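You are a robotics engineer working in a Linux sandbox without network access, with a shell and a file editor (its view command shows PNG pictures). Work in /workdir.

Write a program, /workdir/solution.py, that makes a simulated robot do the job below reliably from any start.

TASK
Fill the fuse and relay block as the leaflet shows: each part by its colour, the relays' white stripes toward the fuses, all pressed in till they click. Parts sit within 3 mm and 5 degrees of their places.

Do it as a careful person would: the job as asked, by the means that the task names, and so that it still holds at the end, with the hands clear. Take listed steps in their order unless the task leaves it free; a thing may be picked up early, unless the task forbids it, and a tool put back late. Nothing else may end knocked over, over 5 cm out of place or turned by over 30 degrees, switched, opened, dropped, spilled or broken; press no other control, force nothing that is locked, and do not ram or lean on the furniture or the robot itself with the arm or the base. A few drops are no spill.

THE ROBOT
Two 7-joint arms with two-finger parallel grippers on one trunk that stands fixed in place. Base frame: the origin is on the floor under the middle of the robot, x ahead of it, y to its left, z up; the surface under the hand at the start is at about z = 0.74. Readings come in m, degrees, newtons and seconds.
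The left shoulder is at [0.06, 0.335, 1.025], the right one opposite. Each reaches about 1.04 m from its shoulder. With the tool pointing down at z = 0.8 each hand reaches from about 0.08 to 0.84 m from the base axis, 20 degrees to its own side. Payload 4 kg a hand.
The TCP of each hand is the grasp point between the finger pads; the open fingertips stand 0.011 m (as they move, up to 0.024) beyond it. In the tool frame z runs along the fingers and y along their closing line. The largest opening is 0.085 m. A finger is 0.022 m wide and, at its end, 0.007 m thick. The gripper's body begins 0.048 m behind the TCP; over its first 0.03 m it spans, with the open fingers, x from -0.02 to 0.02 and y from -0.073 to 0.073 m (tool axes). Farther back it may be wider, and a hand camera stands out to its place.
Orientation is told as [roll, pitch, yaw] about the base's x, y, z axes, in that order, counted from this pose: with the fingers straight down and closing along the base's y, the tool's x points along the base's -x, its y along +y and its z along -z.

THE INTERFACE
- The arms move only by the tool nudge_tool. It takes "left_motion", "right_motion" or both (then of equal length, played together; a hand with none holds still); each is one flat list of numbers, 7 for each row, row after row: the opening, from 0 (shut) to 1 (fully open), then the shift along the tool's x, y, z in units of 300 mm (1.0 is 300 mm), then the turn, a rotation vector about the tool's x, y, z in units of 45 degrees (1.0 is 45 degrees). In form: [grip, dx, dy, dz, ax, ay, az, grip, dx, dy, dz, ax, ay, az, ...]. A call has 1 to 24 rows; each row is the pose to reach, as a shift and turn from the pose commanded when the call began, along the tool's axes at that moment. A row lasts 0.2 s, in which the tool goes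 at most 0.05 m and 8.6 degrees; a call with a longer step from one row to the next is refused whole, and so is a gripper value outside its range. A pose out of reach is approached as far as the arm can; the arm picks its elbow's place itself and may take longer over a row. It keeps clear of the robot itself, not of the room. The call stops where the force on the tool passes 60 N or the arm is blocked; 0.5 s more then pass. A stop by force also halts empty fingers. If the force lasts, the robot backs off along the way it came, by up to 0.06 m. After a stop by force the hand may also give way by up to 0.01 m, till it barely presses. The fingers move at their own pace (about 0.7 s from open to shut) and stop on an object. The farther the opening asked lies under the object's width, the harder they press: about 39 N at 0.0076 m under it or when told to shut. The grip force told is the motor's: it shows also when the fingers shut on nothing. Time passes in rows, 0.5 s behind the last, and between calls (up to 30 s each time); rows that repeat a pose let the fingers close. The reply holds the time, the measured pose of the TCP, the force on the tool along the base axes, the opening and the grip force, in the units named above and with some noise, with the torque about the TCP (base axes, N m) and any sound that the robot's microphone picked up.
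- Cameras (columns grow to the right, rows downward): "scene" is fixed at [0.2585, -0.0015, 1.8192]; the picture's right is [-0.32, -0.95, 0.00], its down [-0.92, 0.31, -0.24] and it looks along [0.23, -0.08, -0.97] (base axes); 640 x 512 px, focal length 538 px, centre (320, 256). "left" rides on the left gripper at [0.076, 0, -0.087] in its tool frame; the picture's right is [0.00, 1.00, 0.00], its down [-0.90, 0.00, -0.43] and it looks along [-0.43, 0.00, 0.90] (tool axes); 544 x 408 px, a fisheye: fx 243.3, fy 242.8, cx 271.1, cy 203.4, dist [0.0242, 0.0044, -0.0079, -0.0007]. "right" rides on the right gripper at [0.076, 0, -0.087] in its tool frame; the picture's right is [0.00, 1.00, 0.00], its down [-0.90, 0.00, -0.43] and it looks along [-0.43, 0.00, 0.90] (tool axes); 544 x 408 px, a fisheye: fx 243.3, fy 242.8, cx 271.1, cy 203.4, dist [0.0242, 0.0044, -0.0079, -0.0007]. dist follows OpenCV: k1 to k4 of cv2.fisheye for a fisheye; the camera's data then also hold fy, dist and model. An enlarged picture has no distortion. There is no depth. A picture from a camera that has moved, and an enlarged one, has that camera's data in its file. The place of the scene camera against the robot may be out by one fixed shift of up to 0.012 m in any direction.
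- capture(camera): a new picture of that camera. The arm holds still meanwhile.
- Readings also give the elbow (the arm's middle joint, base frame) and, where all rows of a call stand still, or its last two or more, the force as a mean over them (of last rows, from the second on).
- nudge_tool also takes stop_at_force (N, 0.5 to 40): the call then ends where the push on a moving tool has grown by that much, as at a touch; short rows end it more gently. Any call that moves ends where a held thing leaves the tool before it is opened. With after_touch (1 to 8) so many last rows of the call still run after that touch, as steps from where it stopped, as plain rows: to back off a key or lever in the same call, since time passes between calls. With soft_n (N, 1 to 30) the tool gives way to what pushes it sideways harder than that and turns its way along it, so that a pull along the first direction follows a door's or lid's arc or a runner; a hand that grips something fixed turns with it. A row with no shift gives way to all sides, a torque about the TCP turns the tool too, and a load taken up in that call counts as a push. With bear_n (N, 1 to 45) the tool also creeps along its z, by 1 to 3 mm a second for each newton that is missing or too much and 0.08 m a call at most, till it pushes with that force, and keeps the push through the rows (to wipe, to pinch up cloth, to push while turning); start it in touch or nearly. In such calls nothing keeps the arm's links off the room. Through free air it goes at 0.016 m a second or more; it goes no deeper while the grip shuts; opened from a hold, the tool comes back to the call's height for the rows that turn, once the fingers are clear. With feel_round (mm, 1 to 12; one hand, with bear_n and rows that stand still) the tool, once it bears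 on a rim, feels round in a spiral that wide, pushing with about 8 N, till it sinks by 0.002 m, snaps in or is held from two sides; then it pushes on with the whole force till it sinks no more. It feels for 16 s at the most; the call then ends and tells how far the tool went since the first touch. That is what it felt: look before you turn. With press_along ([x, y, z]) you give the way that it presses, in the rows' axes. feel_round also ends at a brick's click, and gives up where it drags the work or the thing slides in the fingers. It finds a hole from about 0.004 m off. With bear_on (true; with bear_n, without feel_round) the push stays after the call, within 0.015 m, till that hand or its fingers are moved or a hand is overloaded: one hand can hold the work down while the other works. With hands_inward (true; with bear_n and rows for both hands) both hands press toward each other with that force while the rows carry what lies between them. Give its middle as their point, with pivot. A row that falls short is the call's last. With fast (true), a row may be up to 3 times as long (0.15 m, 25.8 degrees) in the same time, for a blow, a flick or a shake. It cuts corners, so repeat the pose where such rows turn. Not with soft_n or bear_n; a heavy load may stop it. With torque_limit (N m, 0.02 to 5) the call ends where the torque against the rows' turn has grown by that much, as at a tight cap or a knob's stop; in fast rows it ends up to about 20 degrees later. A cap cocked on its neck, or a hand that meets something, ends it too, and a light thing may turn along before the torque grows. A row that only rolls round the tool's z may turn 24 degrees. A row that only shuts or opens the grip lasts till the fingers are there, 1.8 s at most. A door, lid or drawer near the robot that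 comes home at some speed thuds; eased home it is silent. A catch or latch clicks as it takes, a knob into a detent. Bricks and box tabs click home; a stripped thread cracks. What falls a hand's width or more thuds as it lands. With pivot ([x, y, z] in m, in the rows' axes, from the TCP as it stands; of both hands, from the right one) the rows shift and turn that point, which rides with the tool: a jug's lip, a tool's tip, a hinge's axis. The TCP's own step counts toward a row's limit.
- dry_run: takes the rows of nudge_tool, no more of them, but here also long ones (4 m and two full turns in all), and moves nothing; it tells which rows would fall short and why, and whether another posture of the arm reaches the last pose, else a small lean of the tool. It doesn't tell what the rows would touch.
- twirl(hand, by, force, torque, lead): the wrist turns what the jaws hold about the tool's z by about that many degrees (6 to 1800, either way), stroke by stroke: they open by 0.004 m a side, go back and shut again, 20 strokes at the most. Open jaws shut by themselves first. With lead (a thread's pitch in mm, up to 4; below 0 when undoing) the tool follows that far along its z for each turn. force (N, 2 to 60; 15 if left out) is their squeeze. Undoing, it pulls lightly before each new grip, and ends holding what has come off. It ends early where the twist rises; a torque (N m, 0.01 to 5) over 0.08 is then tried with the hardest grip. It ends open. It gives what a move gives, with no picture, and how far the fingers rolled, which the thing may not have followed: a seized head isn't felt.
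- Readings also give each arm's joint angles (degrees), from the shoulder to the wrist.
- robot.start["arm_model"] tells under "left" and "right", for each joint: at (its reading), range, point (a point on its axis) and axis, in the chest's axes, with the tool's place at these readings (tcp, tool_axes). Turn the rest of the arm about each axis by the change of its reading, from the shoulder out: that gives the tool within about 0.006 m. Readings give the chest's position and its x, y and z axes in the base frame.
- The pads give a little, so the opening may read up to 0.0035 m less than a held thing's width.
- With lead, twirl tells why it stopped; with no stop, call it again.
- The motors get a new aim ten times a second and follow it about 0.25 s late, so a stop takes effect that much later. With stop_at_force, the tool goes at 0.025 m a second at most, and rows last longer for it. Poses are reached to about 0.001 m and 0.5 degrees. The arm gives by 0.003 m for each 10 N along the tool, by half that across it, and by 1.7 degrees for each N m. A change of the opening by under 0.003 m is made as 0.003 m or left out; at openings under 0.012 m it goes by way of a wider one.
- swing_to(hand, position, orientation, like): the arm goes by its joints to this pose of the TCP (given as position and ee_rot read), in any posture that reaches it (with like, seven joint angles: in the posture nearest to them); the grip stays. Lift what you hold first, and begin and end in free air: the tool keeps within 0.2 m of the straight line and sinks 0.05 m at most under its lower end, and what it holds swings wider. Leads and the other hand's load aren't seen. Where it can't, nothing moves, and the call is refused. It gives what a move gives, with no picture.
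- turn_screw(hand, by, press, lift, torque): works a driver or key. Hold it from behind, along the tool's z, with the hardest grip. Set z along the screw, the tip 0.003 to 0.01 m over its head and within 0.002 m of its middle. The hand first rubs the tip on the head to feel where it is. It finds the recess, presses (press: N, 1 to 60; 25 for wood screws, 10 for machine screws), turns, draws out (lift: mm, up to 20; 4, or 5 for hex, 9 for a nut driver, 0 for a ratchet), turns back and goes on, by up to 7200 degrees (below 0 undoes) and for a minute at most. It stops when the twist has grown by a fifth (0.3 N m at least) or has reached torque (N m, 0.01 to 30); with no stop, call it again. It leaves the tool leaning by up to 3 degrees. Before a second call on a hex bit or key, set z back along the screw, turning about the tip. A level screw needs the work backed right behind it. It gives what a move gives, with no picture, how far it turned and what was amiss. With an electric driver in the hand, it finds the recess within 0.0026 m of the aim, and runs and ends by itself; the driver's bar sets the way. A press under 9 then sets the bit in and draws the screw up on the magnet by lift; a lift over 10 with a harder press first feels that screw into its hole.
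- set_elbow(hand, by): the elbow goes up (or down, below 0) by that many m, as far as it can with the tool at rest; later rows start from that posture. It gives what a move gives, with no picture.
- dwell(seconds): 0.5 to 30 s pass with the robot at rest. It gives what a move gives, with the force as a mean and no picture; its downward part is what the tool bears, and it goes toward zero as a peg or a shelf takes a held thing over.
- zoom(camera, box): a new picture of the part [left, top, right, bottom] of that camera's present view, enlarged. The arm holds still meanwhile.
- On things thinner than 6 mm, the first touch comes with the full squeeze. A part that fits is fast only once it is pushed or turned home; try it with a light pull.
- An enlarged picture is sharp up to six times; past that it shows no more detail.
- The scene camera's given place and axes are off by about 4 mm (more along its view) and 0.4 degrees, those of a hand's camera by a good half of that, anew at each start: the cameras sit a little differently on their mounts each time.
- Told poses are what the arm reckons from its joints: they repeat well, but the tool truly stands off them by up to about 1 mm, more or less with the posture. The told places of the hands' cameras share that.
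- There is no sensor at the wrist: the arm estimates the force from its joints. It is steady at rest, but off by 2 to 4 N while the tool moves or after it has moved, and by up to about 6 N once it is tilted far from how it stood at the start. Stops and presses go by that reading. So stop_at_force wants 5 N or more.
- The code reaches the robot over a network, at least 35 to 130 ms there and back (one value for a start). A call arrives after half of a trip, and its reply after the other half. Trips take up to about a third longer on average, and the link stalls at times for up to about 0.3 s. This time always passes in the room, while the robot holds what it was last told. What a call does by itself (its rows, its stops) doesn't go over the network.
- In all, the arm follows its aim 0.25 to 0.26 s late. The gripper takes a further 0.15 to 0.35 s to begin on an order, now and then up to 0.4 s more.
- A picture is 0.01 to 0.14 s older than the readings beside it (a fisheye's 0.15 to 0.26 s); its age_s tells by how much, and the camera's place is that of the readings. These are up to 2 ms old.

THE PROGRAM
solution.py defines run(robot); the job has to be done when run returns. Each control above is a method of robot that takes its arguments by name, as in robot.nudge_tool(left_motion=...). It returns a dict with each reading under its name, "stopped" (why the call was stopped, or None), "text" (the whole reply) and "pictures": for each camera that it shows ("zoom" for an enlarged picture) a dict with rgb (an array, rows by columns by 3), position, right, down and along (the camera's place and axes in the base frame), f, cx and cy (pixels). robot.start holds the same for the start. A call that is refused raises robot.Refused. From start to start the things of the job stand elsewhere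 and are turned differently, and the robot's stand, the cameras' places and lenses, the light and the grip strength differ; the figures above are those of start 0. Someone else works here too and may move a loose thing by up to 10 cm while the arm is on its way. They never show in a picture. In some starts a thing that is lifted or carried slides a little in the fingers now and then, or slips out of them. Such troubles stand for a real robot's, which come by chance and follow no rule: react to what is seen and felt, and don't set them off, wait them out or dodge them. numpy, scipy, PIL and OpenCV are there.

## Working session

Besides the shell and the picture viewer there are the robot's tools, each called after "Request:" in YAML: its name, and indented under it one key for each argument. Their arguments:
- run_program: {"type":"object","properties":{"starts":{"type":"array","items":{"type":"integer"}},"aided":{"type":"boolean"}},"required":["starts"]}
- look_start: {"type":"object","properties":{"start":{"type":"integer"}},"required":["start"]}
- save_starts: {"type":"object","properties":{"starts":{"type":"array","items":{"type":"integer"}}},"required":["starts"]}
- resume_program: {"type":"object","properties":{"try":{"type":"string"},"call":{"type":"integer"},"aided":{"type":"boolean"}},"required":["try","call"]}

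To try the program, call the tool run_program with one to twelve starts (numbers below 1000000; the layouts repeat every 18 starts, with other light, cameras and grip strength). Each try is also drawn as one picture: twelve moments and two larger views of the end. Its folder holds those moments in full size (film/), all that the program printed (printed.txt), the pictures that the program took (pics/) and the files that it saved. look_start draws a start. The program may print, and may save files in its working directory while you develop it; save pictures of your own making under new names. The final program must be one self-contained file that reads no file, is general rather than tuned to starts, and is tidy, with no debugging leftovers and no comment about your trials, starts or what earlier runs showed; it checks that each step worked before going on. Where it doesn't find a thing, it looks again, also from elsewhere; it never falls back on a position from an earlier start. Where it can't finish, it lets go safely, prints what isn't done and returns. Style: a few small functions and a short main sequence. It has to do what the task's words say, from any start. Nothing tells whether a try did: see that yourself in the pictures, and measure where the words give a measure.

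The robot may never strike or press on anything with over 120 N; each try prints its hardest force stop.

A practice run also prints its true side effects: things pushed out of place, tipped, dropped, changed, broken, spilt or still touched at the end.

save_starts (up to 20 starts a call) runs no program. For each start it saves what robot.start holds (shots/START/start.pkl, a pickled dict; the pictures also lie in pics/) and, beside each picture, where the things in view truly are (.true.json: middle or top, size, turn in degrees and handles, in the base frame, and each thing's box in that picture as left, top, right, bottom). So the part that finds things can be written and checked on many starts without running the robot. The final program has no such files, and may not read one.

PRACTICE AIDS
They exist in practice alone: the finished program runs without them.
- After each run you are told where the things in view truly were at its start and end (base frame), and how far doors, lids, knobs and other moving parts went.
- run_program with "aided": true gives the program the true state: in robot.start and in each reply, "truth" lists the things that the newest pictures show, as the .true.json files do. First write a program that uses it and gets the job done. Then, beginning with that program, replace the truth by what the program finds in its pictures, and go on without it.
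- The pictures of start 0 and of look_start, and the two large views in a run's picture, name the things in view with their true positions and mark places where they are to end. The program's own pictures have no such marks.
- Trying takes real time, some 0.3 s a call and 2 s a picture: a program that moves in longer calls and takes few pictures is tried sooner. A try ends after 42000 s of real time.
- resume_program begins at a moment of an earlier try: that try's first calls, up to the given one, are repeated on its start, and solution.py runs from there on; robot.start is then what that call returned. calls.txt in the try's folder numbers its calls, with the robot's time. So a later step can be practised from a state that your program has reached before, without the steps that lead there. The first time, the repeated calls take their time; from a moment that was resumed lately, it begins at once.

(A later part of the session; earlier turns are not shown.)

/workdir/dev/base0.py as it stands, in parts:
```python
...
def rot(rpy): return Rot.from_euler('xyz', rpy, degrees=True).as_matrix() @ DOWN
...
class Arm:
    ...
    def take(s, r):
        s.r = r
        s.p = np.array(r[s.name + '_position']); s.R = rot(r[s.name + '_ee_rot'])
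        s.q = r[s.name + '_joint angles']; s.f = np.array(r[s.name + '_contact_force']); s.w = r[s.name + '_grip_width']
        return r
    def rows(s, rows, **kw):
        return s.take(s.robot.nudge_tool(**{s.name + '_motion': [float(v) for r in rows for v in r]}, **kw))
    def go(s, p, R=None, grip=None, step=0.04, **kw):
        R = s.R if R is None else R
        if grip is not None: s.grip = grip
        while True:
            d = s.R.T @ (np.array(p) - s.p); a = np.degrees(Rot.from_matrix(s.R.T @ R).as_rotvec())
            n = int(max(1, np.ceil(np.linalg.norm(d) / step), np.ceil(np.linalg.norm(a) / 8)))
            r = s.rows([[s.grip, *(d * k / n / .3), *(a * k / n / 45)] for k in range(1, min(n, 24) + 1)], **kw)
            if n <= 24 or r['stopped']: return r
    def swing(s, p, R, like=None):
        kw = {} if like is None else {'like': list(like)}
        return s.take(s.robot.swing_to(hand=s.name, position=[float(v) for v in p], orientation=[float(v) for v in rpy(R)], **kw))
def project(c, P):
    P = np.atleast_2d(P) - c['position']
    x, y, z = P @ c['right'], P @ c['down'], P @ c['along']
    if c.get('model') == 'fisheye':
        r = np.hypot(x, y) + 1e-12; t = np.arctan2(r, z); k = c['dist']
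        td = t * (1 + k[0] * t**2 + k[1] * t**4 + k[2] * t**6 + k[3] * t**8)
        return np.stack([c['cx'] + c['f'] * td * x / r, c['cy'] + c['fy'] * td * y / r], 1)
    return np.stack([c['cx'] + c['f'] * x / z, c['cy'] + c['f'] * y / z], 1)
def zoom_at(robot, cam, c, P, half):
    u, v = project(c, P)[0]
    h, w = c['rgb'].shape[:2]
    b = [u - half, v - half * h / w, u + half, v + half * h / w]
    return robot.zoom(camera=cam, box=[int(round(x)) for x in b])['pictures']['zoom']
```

View /workdir/pics/z0.png

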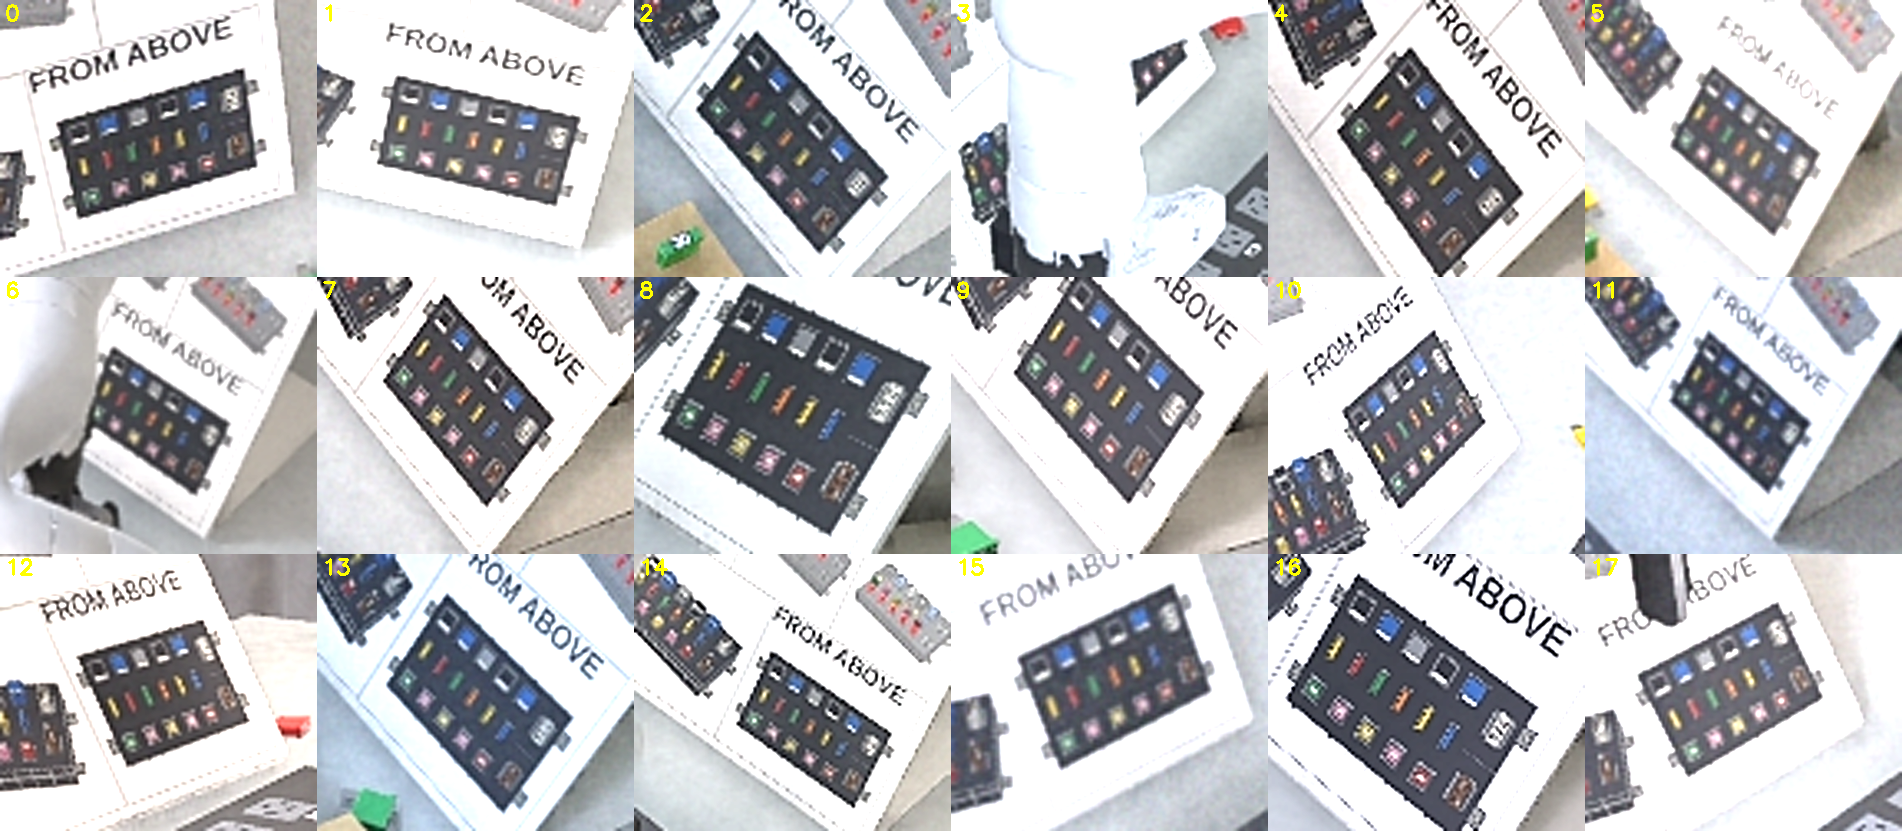

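```bash
cd /workdir; cat dev/base0.py > solution.py; cat >> solution.py <<'EOF'
CAM=np.array([0.076,0,-0.087])
shots=[]
def look(robot,A,P,yaw,pitch,dist,off,half,name):
    R=rot([0,pitch,yaw]); a=np.radians(off)
    d=R@np.array([-np.sin(a),0,np.cos(a)])
    p=np.array(P)-d*dist-R@CAM
    try:
        A.go([*A.p[:2],max(A.p[2],0.95)])
        A.swing([p[0],p[1],max(p[2],0.95)],R); A.go(p,R)
    except robot.Refused as e:
        print(name,e); return
    A.take(robot.dwell(seconds=1))
    c=robot.capture(camera=A.name)['pictures'][A.name]
    u,v=project(c,P)[0]
    z=robot.zoom(camera=A.name,box=[int(u-half),int(v-half),int(u+half),int(v+half)])['pictures']['zoom']
    shots.append((name,c,z,A.p,A.R))
    print(name,A.p,A.q)
def run(robot):
    L, R = Arm(robot, 'left'), Arm(robot, 'right')
    L.go([0.45,0.4,1.05])
    for yaw,pitch,off in [(0,0,0),(90,0,30),(-90,0,30),(0,-20,25)]:
        look(robot,R,[0.46,-0.171,0.744],yaw,pitch,0.19,off,32,'blade')
    for yaw,pitch,off in [(0,0,0),(90,0,30),(-90,0,30),(0,-20,25)]:
        look(robot,R,[0.438,-0.294,0.747],yaw,pitch,0.19,off,32,'cart')
    for y in (0.02,-0.06,-0.14):
        look(robot,R,[0.6,y,0.775],0,10,0.22,10,100,'block')
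    look(robot,R,[0.6,-0.06,0.775],0,10,0.30,10,140,'block')
    look(robot,R,[0.6,-0.06,0.775],0,-20,0.30,15,140,'block')
    look(robot,R,[0.6,-0.06,0.775],90,-10,0.30,15,140,'block')
    look(robot,R,[0.535,-0.39,0.758],0,10,0.22,10,120,'trayR')
    R.go([0.45,-0.4,1.05])
    for yaw,pitch,off in [(0,0,0),(90,0,30),(-90,0,30),(0,-20,25),(180,-20,25)]:
        look(robot,L,[0.549,0.368,0.754],yaw,pitch,0.2,off,40,'relay')
    for yaw,pitch,off in [(0,0,0),(90,0,30),(-90,0,30),(0,-20,25)]:
        look(robot,L,[0.711,0.345,0.754],yaw,pitch,0.2,off,40,'relay')
    for yaw,pitch,off in [(0,0,0),(90,-20,25),(-90,-20,25),(0,-20,25)]:
        look(robot,L,[0.445,0.10,0.754],yaw,pitch,0.2,off,45,'plug')
    look(robot,L,[0.591,0.19,0.758],0,10,0.22,10,120,'trayL')
    pickle.dump(shots,open('shots.pkl','wb'))
EOF
```

```text
(no output)
```

Request:
run_program:
  starts: [0]

```text
start 0: the program ran to its end; ended at 274 s after 164 calls; force stops 0; side effects: none; picture: runs/005_start0/film.png
truly, at the start (base frame, m): black cube relay middle [0.549, 0.368, 0.754], turned -132.0 degrees; blue cube relay middle [0.711, 0.345, 0.754], turned -122.0 degrees; grey cube relay middle [0.591, 0.19, 0.766], turned -91.0 degrees; black cube relay middle [0.647, 0.189, 0.766], turned -91.0 degrees; blue cube relay middle [0.646, 0.133, 0.766], turned -91.0 degrees; yellow blade fuse middle [0.536, -0.387, 0.763], turned -84.0 degrees; red blade fuse middle [0.726, -0.437, 0.744], turned -136.0 degrees; green blade fuse middle [0.697, -0.26, 0.744], turned -3.0 degrees; orange blade fuse middle [0.542, -0.442, 0.763], turned -84.0 degrees; yellow blade fuse middle [0.674, -0.367, 0.744], turned -1.0 degrees; blue blade fuse middle [0.46, -0.171, 0.744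], turned 147.0 degrees; green cartridge fuse middle [0.501, -0.434, 0.765], turned 162.0 degrees; pink cartridge fuse middle [0.586, 0.118, 0.765], turned -12.0 degrees; yellow cartridge fuse middle [0.503, 0.095, 0.747], turned 81.0 degrees; pink cartridge fuse middle [0.438, -0.294, 0.747], turned 46.0 degrees; red cartridge fuse middle [0.479, -0.37, 0.765], turned 1.0 degrees
truly, at the end (base frame, m): black cube relay middle [0.549, 0.368, 0.754], turned -132.0 degrees; blue cube relay middle [0.711, 0.345, 0.754], turned -122.0 degrees; grey cube relay middle [0.591, 0.19, 0.766], turned -91.0 degrees; black cube relay middle [0.647, 0.189, 0.766], turned -91.0 degrees; blue cube relay middle [0.646, 0.133, 0.766], turned -91.0 degrees; yellow blade fuse middle [0.536, -0.387, 0.763], turned -84.0 degrees; red blade fuse middle [0.726, -0.437, 0.744], turned -136.0 degrees; green blade fuse middle [0.697, -0.26, 0.744], turned -3.0 degrees; orange blade fuse middle [0.542, -0.442, 0.763], turned -84.0 degrees; yellow blade fuse middle [0.674, -0.367, 0.744], turned -1.0 degrees; blue blade fuse middle [0.46, -0.171, 0.744], turned 147.0 degrees; green cartridge fuse middle [0.501, -0.434, 0.765], turned 162.0 degrees; pink cartridge fuse middle [0.586, 0.118, 0.765], turned -12.0 degrees; yellow cartridge fuse middle [0.503, 0.095, 0.747], turned 81.0 degrees; pink cartridge fuse middle [0.438, -0.294, 0.747], turned 46.0 degrees; red cartridge fuse middle [0.479, -0.37, 0.765], turned 1.0 degrees
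blade [ 0.5359 -0.1709  0.8471] [-7.9, 47.1, -45.9, 90.2, 37.8, 59.1, 131.1]
blade [ 0.4598 -0.1895  0.822 ] [33.3, 33.6, 20.0, 109.4, -16.9, 39.6, -93.6]
blade [ 0.4602 -0.1517  0.8214] [-3.4, 42.1, -42.0, 105.1, 37.5, 47.4, 32.0]
blade [ 0.4265 -0.171   0.8223] [-1.6, 34.5, -44.9, 130.4, 83.8, 34.9, 69.2]
cart [ 0.5139 -0.2938  0.8498] [-29.5, 47.3, -57.1, 99.5, 45.6, 59.8, 135.8]
cart [ 0.4387 -0.3127  0.8248] [21.7, 30.1, 26.7, 117.8, -22.5, 37.0, -70.0]
cart [ 0.4378 -0.275   0.8243] [-27.4, 41.4, -53.1, 115.3, 46.2, 47.3, 37.4]
cart [ 0.406  -0.2939  0.8254] [-37.1, 38.7, -64.2, 140.6, 95.2, 39.2, 76.9]
block it found no way there; nothing moved
block [ 0.6599 -0.06    0.8968] [31.7, 76.4, 102.0, 18.6, 80.6, -116.1, -13.5]
block [ 0.6603 -0.1397  0.8961] [27.5, 64.0, 46.1, 35.0, 139.1, -100.1, -3.0]
block it found no way there; nothing moved
block [ 0.529  -0.06    0.9642] [79.8, 41.4, 74.5, 95.2, 138.3, -55.9, 1.9]
block [ 0.5997 -0.0961  0.9745] [40.5, 44.0, 47.6, 65.9, 138.5, -83.1, 93.7]
trayR [ 0.5947 -0.3898  0.8792] [22.0, 58.8, 65.5, 69.9, 134.0, -88.8, 37.4]
relay [0.6254 0.3679 0.8673] [-34.4, 67.5, -78.8, 73.8, 65.4, 86.0, 143.6]
relay [0.5491 0.3444 0.8399] [-11.4, 38.6, -15.1, 94.1, 12.4, 49.0, 81.4]
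relay [0.5492 0.3922 0.8396] [16.8, 42.2, 39.6, 95.0, -32.0, 54.6, -55.7]
relay [0.5084 0.3684 0.8396] [28.3, 32.7, 48.2, 124.5, -70.1, 29.1, -107.1]
relay [0.5891 0.369  0.8396] [-6.7, 56.5, -7.4, 58.0, 6.7, 85.9, 0.2]
relay it found no way there; nothing moved
relay [0.7112 0.3217 0.8397] [-7.7, 59.4, -23.1, 51.3, 21.1, 72.5, 79.0]
relay [0.7101 0.369  0.84  ] [6.3, 58.4, 25.9, 52.6, -22.7, 73.0, -75.0]
relay [0.6712 0.345  0.8397] [31.1, 53.0, 59.3, 93.5, -67.7, 50.2, -128.4]
plug [0.521  0.1001 0.8666] [65.7, 71.7, 95.7, 89.0, -71.7, 95.8, -154.7]
plug [0.445  0.0604 0.8404] [70.1, 51.1, 47.5, 85.9, -19.7, 67.5, 67.7]
plug [0.4449 0.1406 0.8391] [32.4, 32.3, 28.4, 115.3, -52.1, 45.8, -57.2]
plug [0.405  0.1002 0.8394] [20.4, 29.2, -31.0, 125.0, 65.7, 31.8, 75.5]
trayL [0.6501 0.19   0.8796] [-0.6, 62.5, -42.4, 44.8, 32.5, 91.2, 152.1]
```

```bash
cd /workdir; ls runs/005_start0; cat > dev/mont.py <<'EOF'
import cv2,numpy as np
def mont(ims,name='/workdir/pics/z0.png',cols=4,size=None,gain=1.0,labels=None):
    out=[]
    for i,im in enumerate(ims):
        im=np.clip(im[:,:,::-1]*gain,0,255).astype('uint8') if im.ndim==3 else cv2.cvtColor(np.clip(im*gain,0,255).astype('uint8'),cv2.COLOR_GRAY2BGR)
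        if size: im=cv2.resize(im,(size,int(size*im.shape[0]/im.shape[1])),interpolation=cv2.INTER_AREA)
        im=np.ascontiguousarray(im)
        cv2.putText(im,str(labels[i] if labels else i),(3,16),0,.5,(0,255,255),1); out.append(im)
    h=max(x.shape[0] for x in out); w=max(x.shape[1] for x in out)
    out=[cv2.copyMakeBorder(x,0,h-x.shape[0],0,w-x.shape[1],0) for x in out]
    while len(out)%cols: out.append(out[0]*0)
    cv2.imwrite(name,np.vstack([np.hstack(out[i:i+cols]) for i in range(0,len(out),cols)]))
EOF
cd dev; python3 -c "
import pickle; from mont import *
S=pickle.load(open('../runs/005_start0/shots.pkl','rb'))
for i,s in enumerate(S): print(i,s[0],s[2]['f'],end='; ')
mont([s[2]['rgb'] for s in S if s[0] in('blade','cart')],size=480)
mont([s[2]['rgb'] for s in S if s[0] in('relay','plug')],'../pics/z1.png',size=480)
mont([s[2]['rgb'] for s in S if s[0] in('block','trayL','trayR')],'../pics/z2.png',cols=3)
"
```

```text
calls.txt
film
film.png
pics
printed.txt
shots.pkl
solution.py
0 blade 1663.9; 1 blade 2029.4; 2 blade 2029.4; 3 blade 2029.4; 4 cart 1663.9; 5 cart 2029.4; 6 cart 2029.4; 7 cart 2029.4; 8 block 525.4; 9 block 525.4; 10 block 332.1; 11 block 330.1; 12 trayR 400.9; 13 relay 1308.5; 14 relay 1612.1; 15 relay 1609.6; 16 relay 1619.7; 17 relay 1622.2; 18 relay 1612.1; 19 relay 1609.6; 20 relay 1622.2; 21 plug 1164.2; 22 plug 1433.5; 23 plug 1435.5; 24 plug 1435.5; 25 trayL 402.3; 
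```

View /workdir/pics/z0.png

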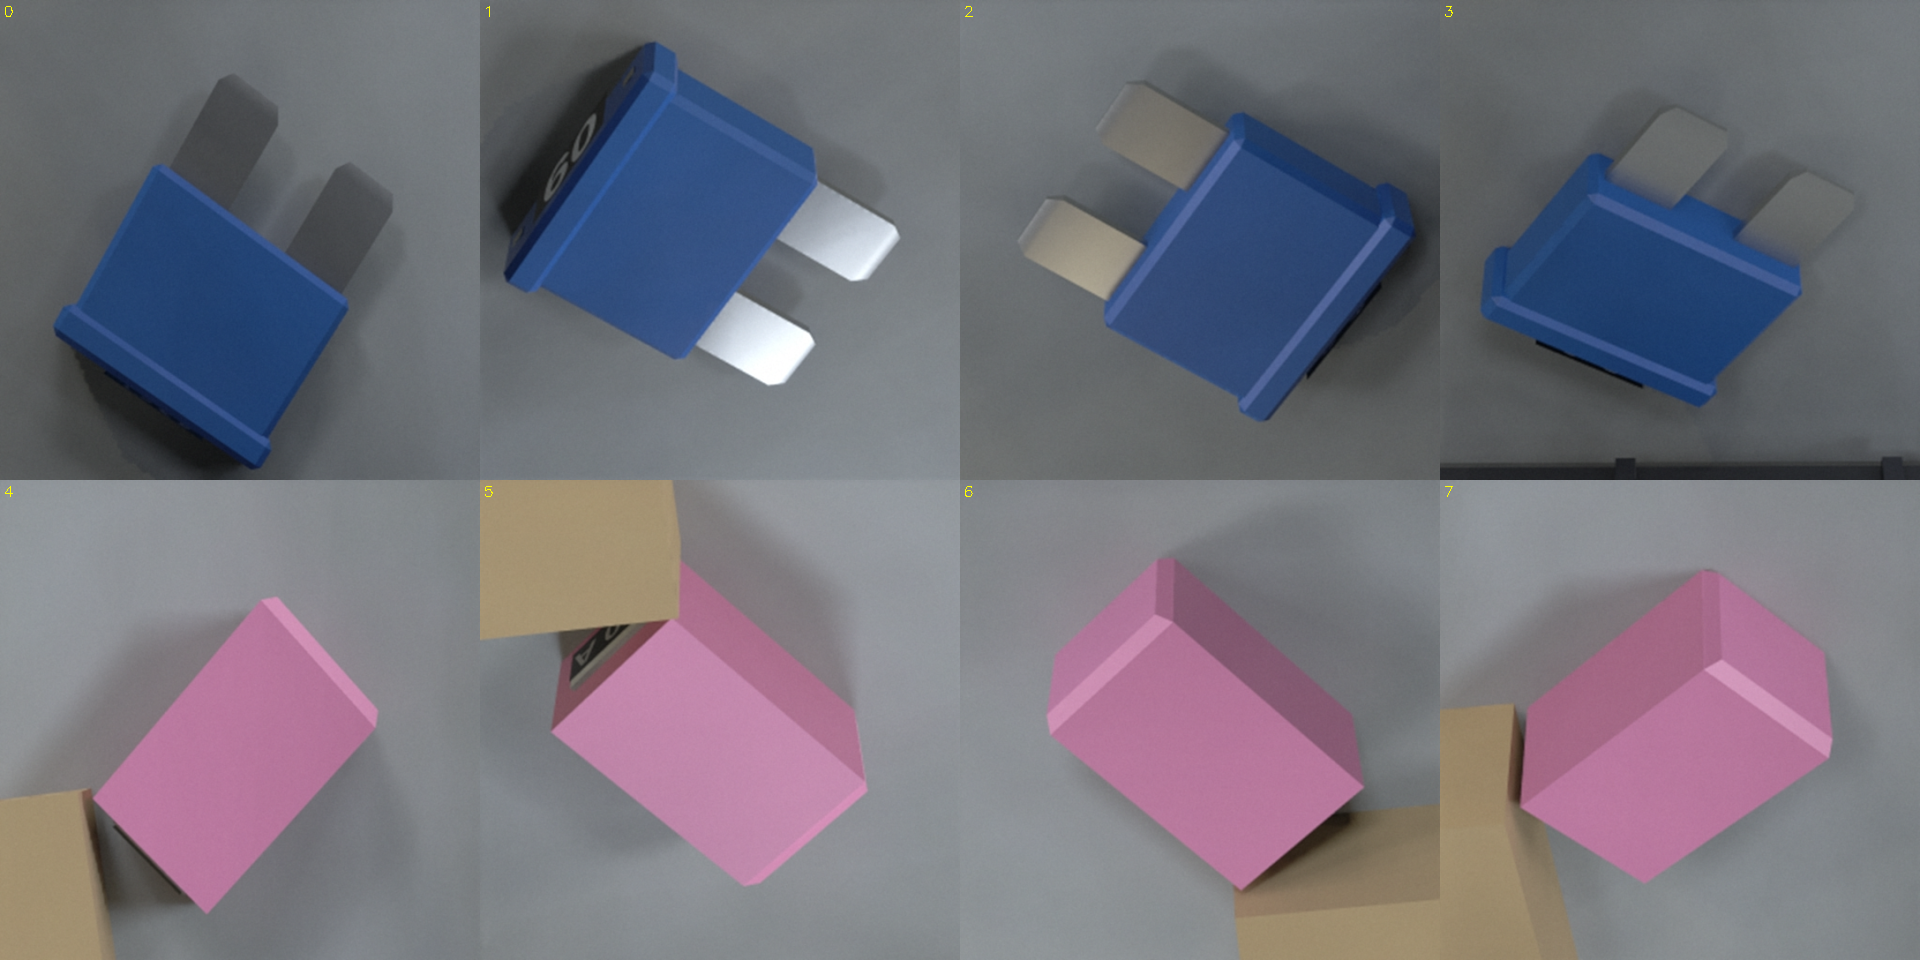

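View /workdir/pics/z1.png

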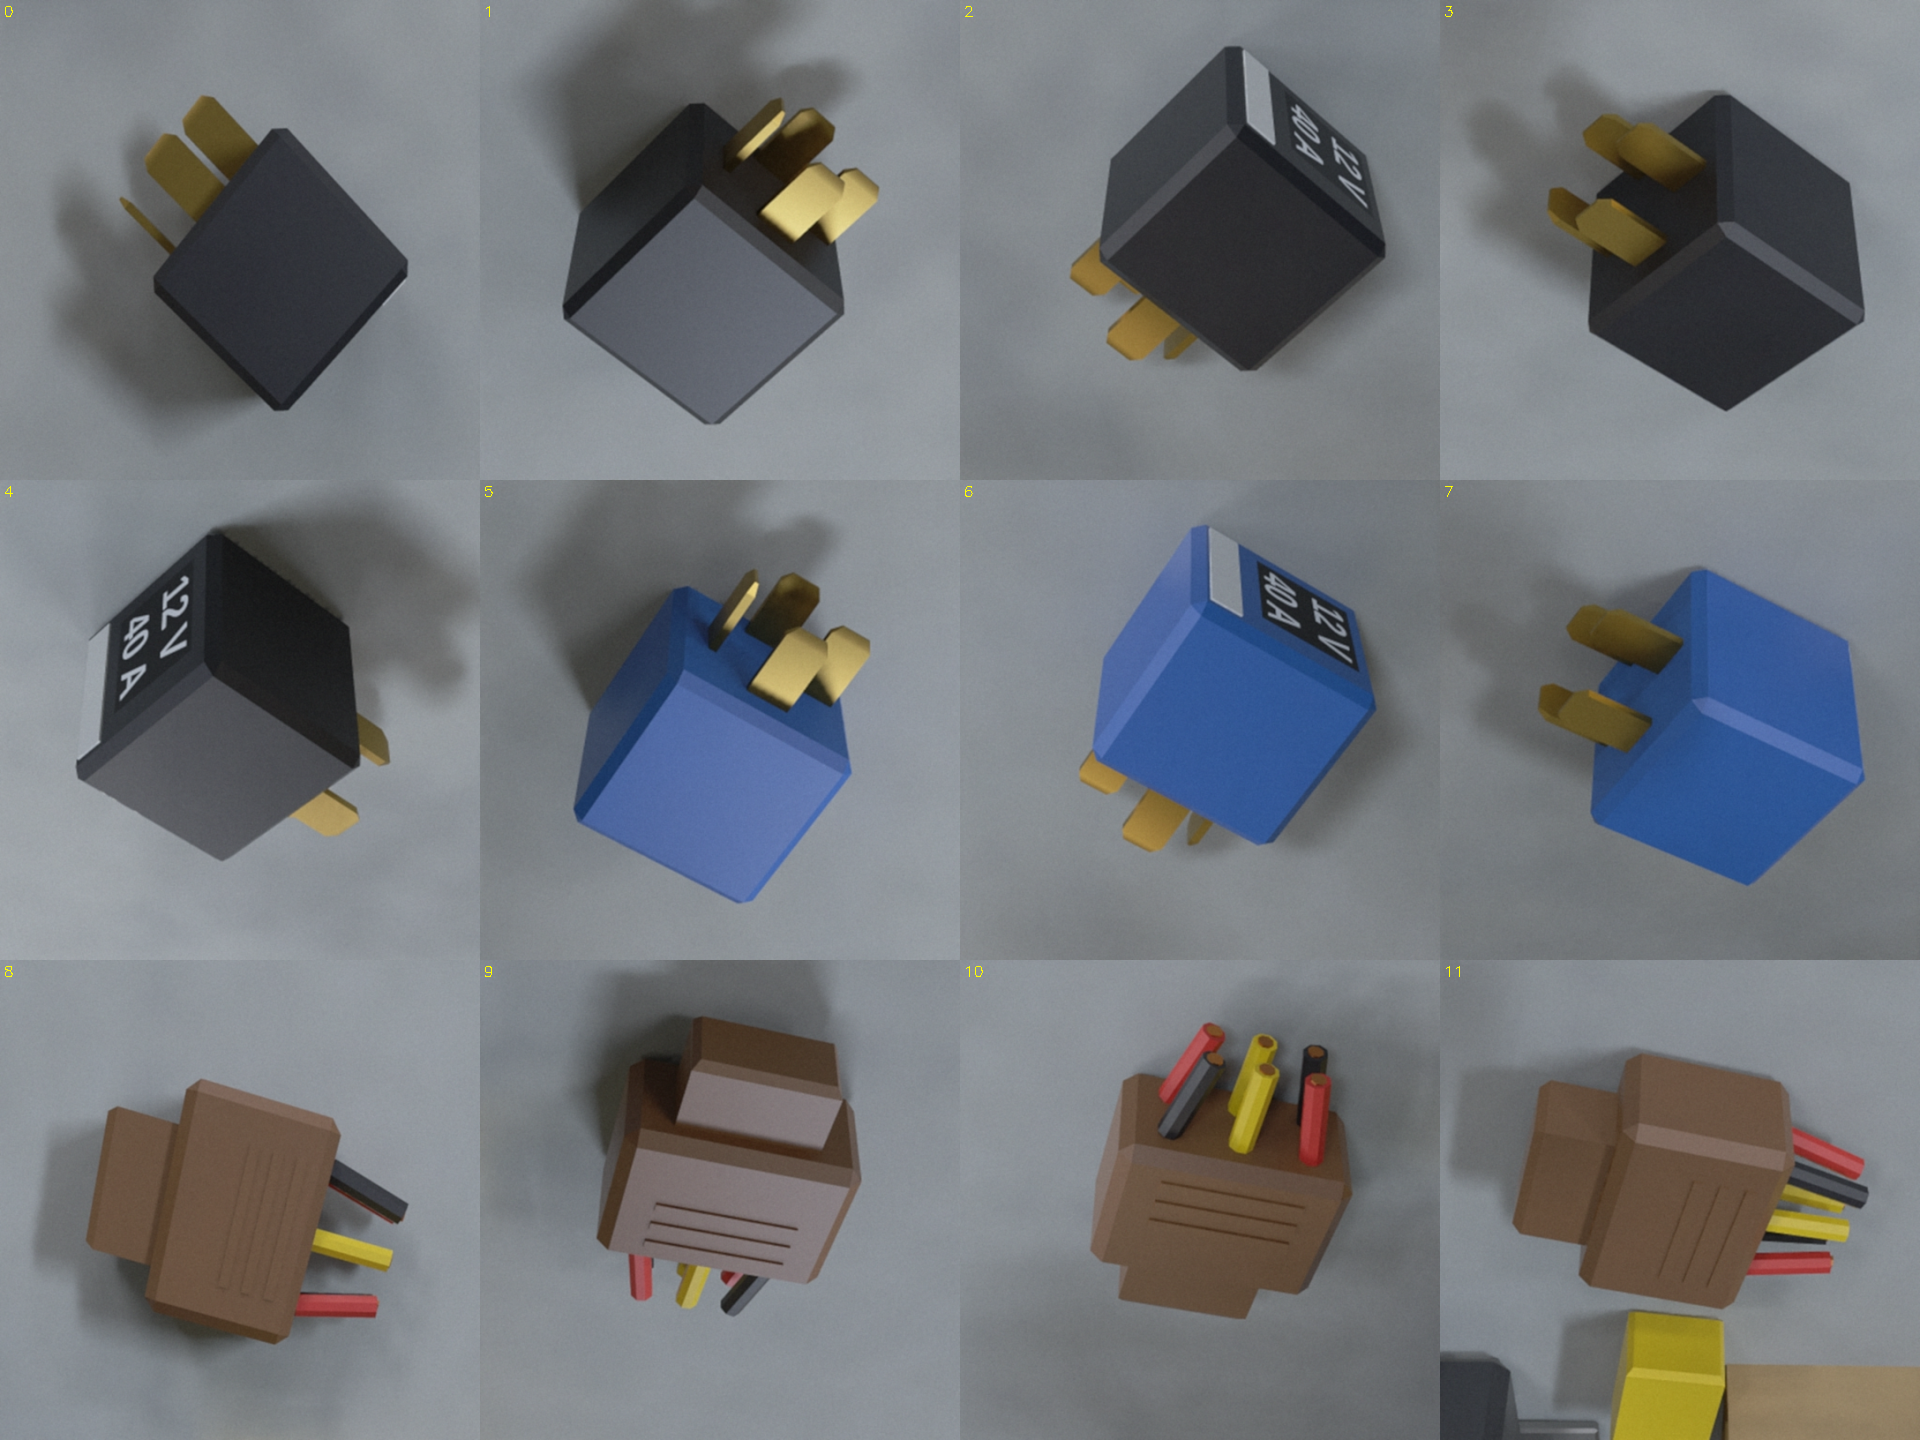

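View /workdir/pics/z2.png

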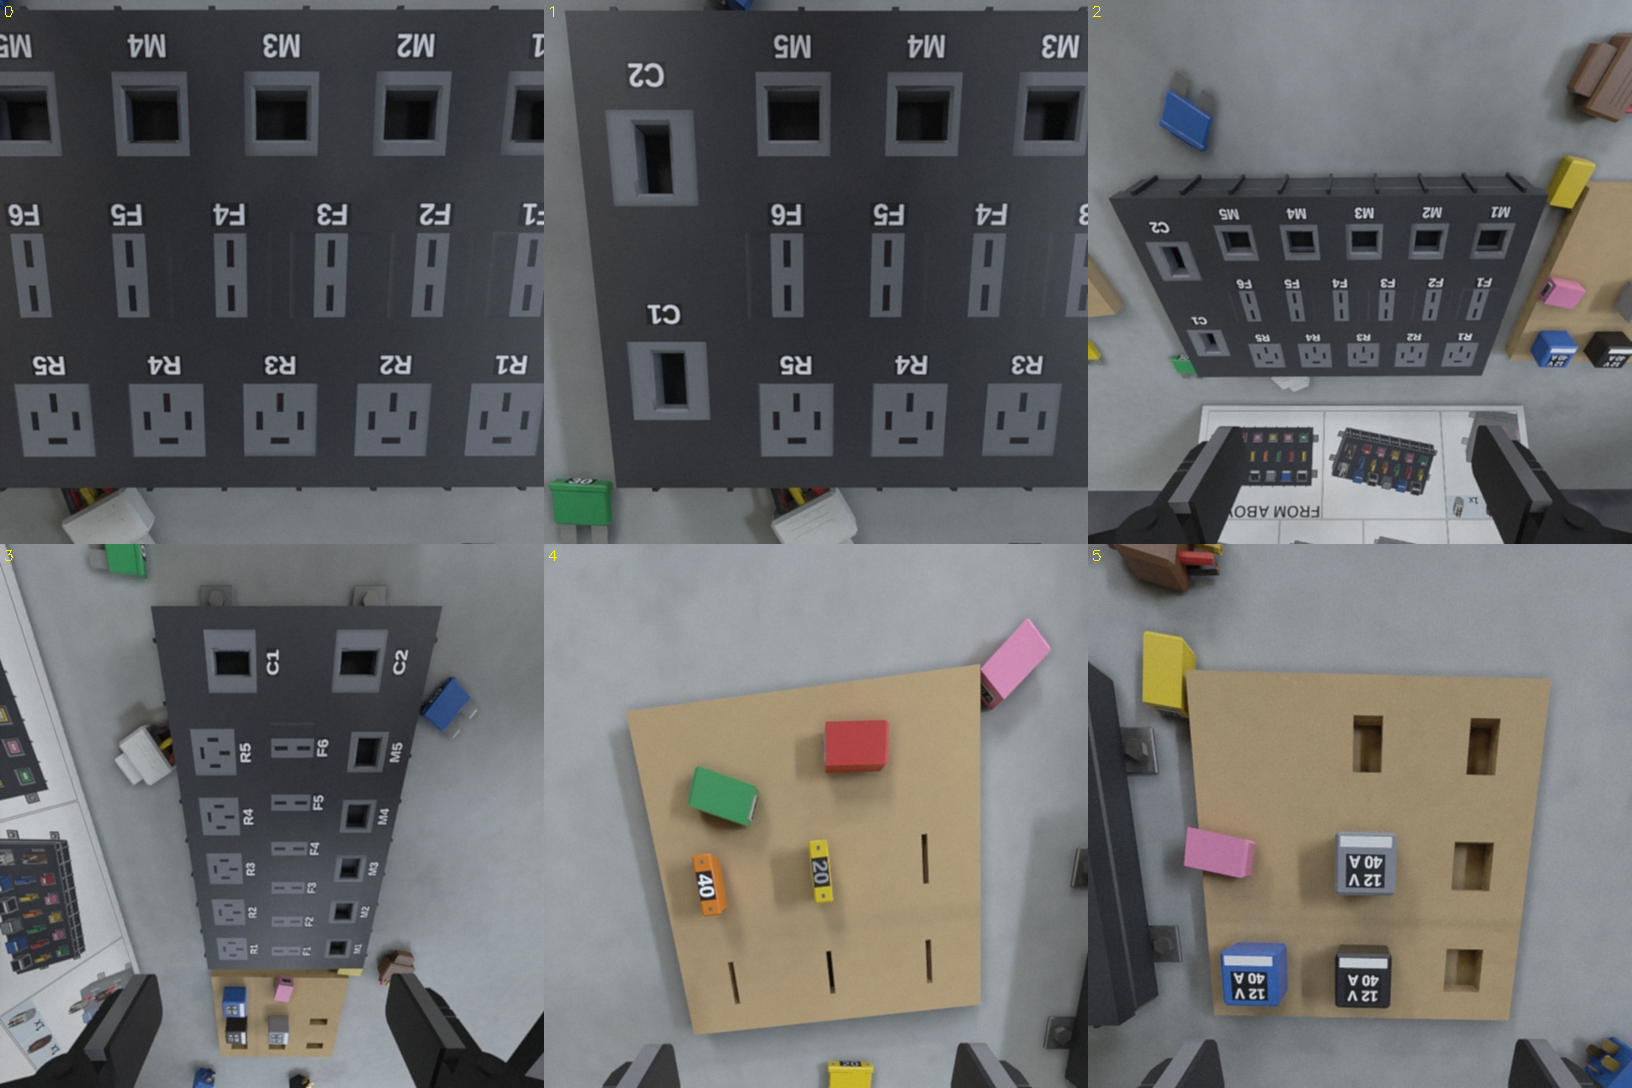

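```bash
cd /workdir/dev; cat > m1.py <<'EOF'
import pickle, numpy as np, cv2
from base0 import project
from mont import mont
S=pickle.load(open('../runs/005_start0/shots.pkl','rb'))
def ortho(c,x0,x1,y0,y1,z,res):
    xs=np.arange(x1,x0,-res); ys=np.arange(y1,y0,-res)
    X,Y=np.meshgrid(xs,ys,indexing='ij')
    uv=project(c,np.stack([X.ravel(),Y.ravel(),np.full(X.size,z)],1)).reshape(*X.shape,2).astype('float32')-0.5
    return cv2.remap(c['rgb'],uv[...,0],uv[...,1],cv2.INTER_LINEAR)
if __name__=='__main__':
    a=ortho(S[8][2],0.50,0.70,-0.23,0.10,0.775,0.00025); b=ortho(S[9][2],0.50,0.70,-0.23,0.10,0.775,0.00025)
    for z in np.arange(0.768,0.786,0.002):
        A=[cv2.cvtColor(ortho(S[i][2],0.53,0.66,-0.14,-0.02,z,0.0005),cv2.COLOR_RGB2GRAY).astype('float32') for i in (8,9,10,11)]
        print(round(z,3),[np.round(np.array(cv2.phaseCorrelate(A[0],x,cv2.createHanningWindow(x.shape[::-1],cv2.CV_32F))[0])*0.5,2) for x in A[1:]])
    c=ortho(S[10][2],0.50,0.70,-0.23,0.10,0.775,0.00025)
    mont([np.where(b>0,b,np.where(a>0,a,c))],cols=1,gain=1.5)
EOF
python3 m1.py
```

```text
0.768 [array([-5.56,  0.09]), array([ -0.1 , -12.79]), array([-10.21,   0.21])]
0.77 [array([-4.85,  0.06]), array([ -0.1 , -11.34]), array([-9.2 ,  0.16])]
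0.772 [array([-4.03,  0.07]), array([-0.09, -9.84]), array([-8.14,  0.17])]
0.774 [array([-3.32,  0.07]), array([-0.09, -8.25]), array([-7.12,  0.17])]
0.776 [array([-2.54,  0.05]), array([-0.07, -6.9 ]), array([-6.1 ,  0.15])]
0.778 [array([-1.83,  0.04]), array([-0.04, -5.37]), array([-5.07,  0.15])]
0.78 [array([-1.06,  0.01]), array([-0.02, -3.89]), array([-4.04,  0.16])]
0.782 [array([-0.34,  0.02]), array([ 0.01, -2.41]), array([-3.02,  0.11])]
0.784 [array([0.48, 0.01]), array([-0.  , -0.93]), array([-2.  ,  0.14])]
0.786 [array([ 1.16, -0.01]), array([0.01, 0.52]), array([-0.99,  0.14])]
```

View /workdir/pics/z0.png

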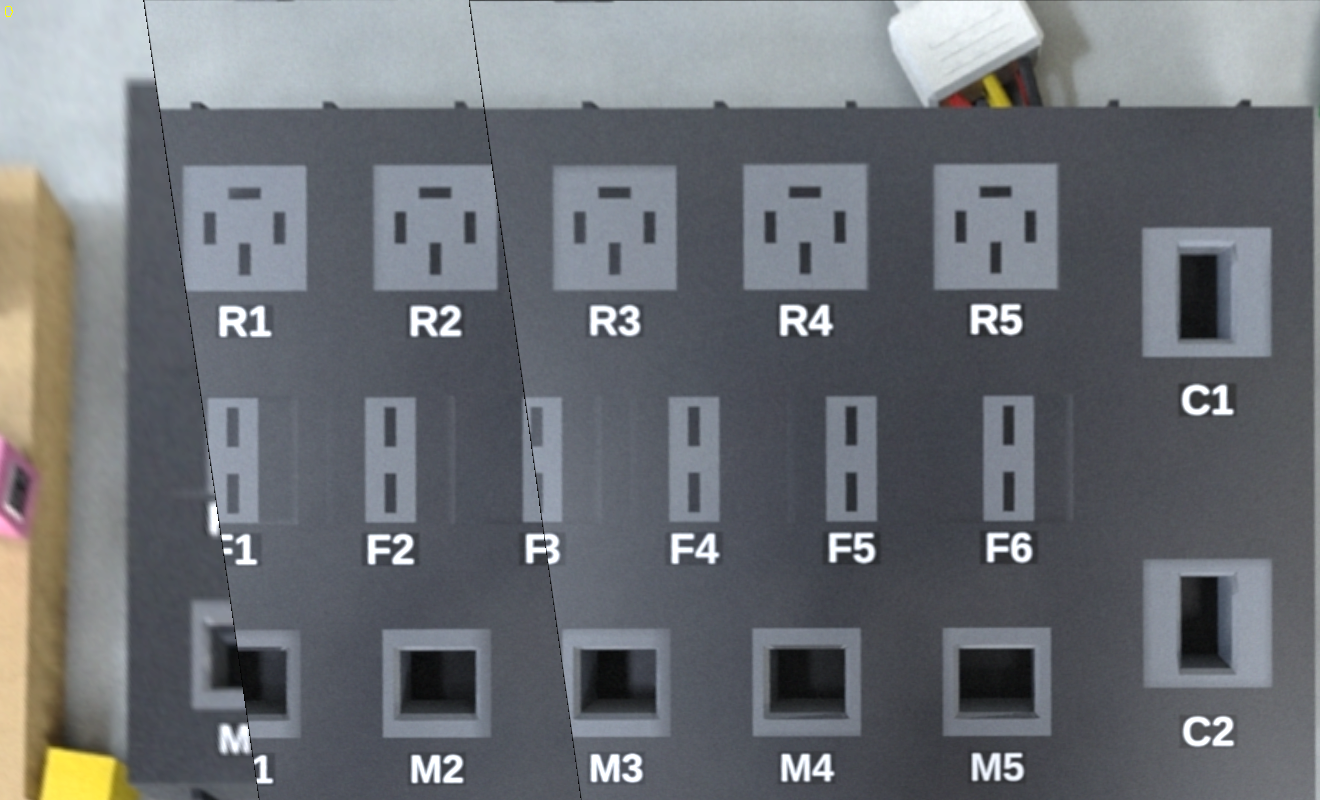

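```bash
cd /workdir; cat dev/base0.py > solution.py; cat >> solution.py <<'EOF'
def run(robot):
    L, R = Arm(robot, 'left'), Arm(robot, 'right')
    out={'side':[], 'fing':[]}
    sc=robot.start['pictures']['scene']
    P=np.array([0.40,0.40,0.90])
    d=P-sc['position']; az=np.degrees(np.arctan2(d[1],d[0]))
    for yaw in (az,az+90,az+180):
        L.go([*L.p[:2],0.95]); L.swing([.4,.4,.95],rot([0,0,yaw])); L.go(P)
        for g in ((1,0.35,0) if yaw==az else (0.35,)):
            L.rows([[g,0,0,0,0,0,0]]); L.grip=g; L.take(robot.dwell(seconds=1))
            for c,h in ((P+[0,0,0.10],190),(P+[0,0,0.035],80)):
                out['side'].append((zoom_at(robot,'scene',sc,c,h),L.p,L.R,L.w))
    R.go([0.40,-0.3,0.95])
    L.go([0.36,0.3,0.95]); L.swing([0.36,0.3,0.95],rot([0,0,90]))
    R.swing([0.36,-0.3,0.95],rot([0,0,-90]))
    for A in (L,R):
        for g in (1,0.7,0.45,0.33,0.2,0):
            A.rows([[g,0,0,0,0,0,0]]); A.take(robot.dwell(seconds=1))
            z=robot.zoom(camera=A.name,box=[141,170,401,400])['pictures']['zoom']
            out['fing'].append((A.name,g,z,A.p,A.R,A.w))
            print(A.name,g,A.w)
    pickle.dump(out,open('shots.pkl','wb'))
EOF
```

```text
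(no output)
```

Request:
run_program:
  starts: [12]
  aided: true

```text
start 12: the program ran to its end; ended at 89 s after 69 calls; force stops 0; side effects: none; picture: runs/006_start12/film.png
truly, at the start (base frame, m): black cube relay middle [0.56, 0.386, 0.766], turned -95.0 degrees; blue cube relay middle [0.85, 0.242, 0.754], turned -173.0 degrees; grey cube relay middle [0.554, 0.33, 0.766], turned -95.0 degrees; black cube relay middle [0.61, 0.325, 0.766], turned -95.0 degrees; blue cube relay middle [0.722, 0.253, 0.754], turned -171.0 degrees; yellow blade fuse middle [0.484, -0.28, 0.763], turned -91.0 degrees; red blade fuse middle [0.8, -0.318, 0.744], turned 19.0 degrees; green blade fuse middle [0.693, -0.158, 0.744], turned -7.0 degrees; orange blade fuse middle [0.483, -0.336, 0.763], turned -91.0 degrees; yellow blade fuse middle [0.54, -0.282, 0.763], turned -91.0 degrees; blue blade fuse middle [0.449, -0.065, 0.744], turned -38.0 degrees; green cartridge fuse middle [0.374, -0.305, 0.754], turned -85.0 degrees; pink cartridge fuse middle [0.611, 0.197, 0.747], turned -176.0 degrees; yellow cartridge fuse middle [0.492, 0.299, 0.765], turned 103.0 degrees; pink cartridge fuse middle [0.488, -0.144, 0.747], turned 10.0 degrees; red cartridge fuse middle [0.426, -0.228, 0.765], turned 58.0 degrees
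truly, at the end (base frame, m): black cube relay middle [0.56, 0.386, 0.766], turned -95.0 degrees; blue cube relay middle [0.85, 0.242, 0.754], turned -173.0 degrees; grey cube relay middle [0.554, 0.33, 0.766], turned -95.0 degrees; black cube relay middle [0.61, 0.325, 0.766], turned -95.0 degrees; blue cube relay middle [0.722, 0.253, 0.754], turned -171.0 degrees; yellow blade fuse middle [0.484, -0.28, 0.763], turned -91.0 degrees; red blade fuse middle [0.8, -0.318, 0.744], turned 19.0 degrees; green blade fuse middle [0.693, -0.158, 0.744], turned -7.0 degrees; orange blade fuse middle [0.483, -0.336, 0.763], turned -91.0 degrees; yellow blade fuse middle [0.54, -0.282, 0.763], turned -91.0 degrees; blue blade fuse middle [0.449, -0.065, 0.744], turned -38.0 degrees; green cartridge fuse middle [0.374, -0.305, 0.754], turned -85.0 degrees; pink cartridge fuse middle [0.611, 0.197, 0.747], turned -176.0 degrees; yellow cartridge fuse middle [0.492, 0.299, 0.765], turned 103.0 degrees; pink cartridge fuse middle [0.488, -0.144, 0.747], turned 10.0 degrees; red cartridge fuse middle [0.426, -0.228, 0.765], turned 58.0 degrees
left 1 0.0852
left 0.7 0.0593
left 0.45 0.0384
left 0.33 0.0283
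left 0.2 0.0173
left 0 0.0
right 1 0.0852
right 0.7 0.0593
right 0.45 0.0379
right 0.33 0.0281
right 0.2 0.0173
right 0 0.0
```

```bash
cd /workdir/dev; cat > m2.py <<'EOF'
import pickle, numpy as np, cv2
from base0 import project
from mont import mont
S=pickle.load(open('../runs/006_start12/shots.pkl','rb'))
def plane(c,p,a,b,ra,rb,res,step):
    A,B=np.meshgrid(np.arange(*ra,res),np.arange(*rb,res))
    P=p+A.reshape(-1,1)*a+B.reshape(-1,1)*b
    uv=project(c,P).reshape(*A.shape,2).astype('float32')-0.5
    im=cv2.remap(c['rgb'],uv[...,0],uv[...,1],cv2.INTER_LINEAR)
    im=(255*(im/255.)**0.6).astype('uint8')
    for k in range(-30,30):
        x=int((k*step-ra[0])/res); y=int((k*step-rb[0])/res)
        cv2.line(im,(x,0),(x,9999),(255,0,0) if k==0 else (0,160,160),1); cv2.line(im,(0,y),(9999,y),(255,0,0) if k==0 else (0,160,160),1)
    return im
s=S['side']
ims=[plane(s[6][0],s[6][1],s[6][2][:,0],s[6][2][:,2],(-.13,.13),(-.3,.05),.0005,.02),
     plane(s[2][0],s[2][1],s[2][2][:,1],s[2][2][:,2],(-.13,.13),(-.3,.05),.0005,.02),
     plane(s[8][0],s[8][1],s[8][2][:,1],s[8][2][:,2],(-.13,.13),(-.3,.05),.0005,.02)]
ims+=[plane(s[i][0],s[i][1],s[i][2][:,1],s[i][2][:,2],(-.078,.078),(-.1,.04),.0003,.01) for i in (1,3,5)]
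mont(ims,cols=3)
mont([f[2]['rgb'] for f in S['fing'][:6]],'../pics/z1.png',cols=3,gain=1.4)
EOF
python3 m2.py
```

```text
(no output)
```

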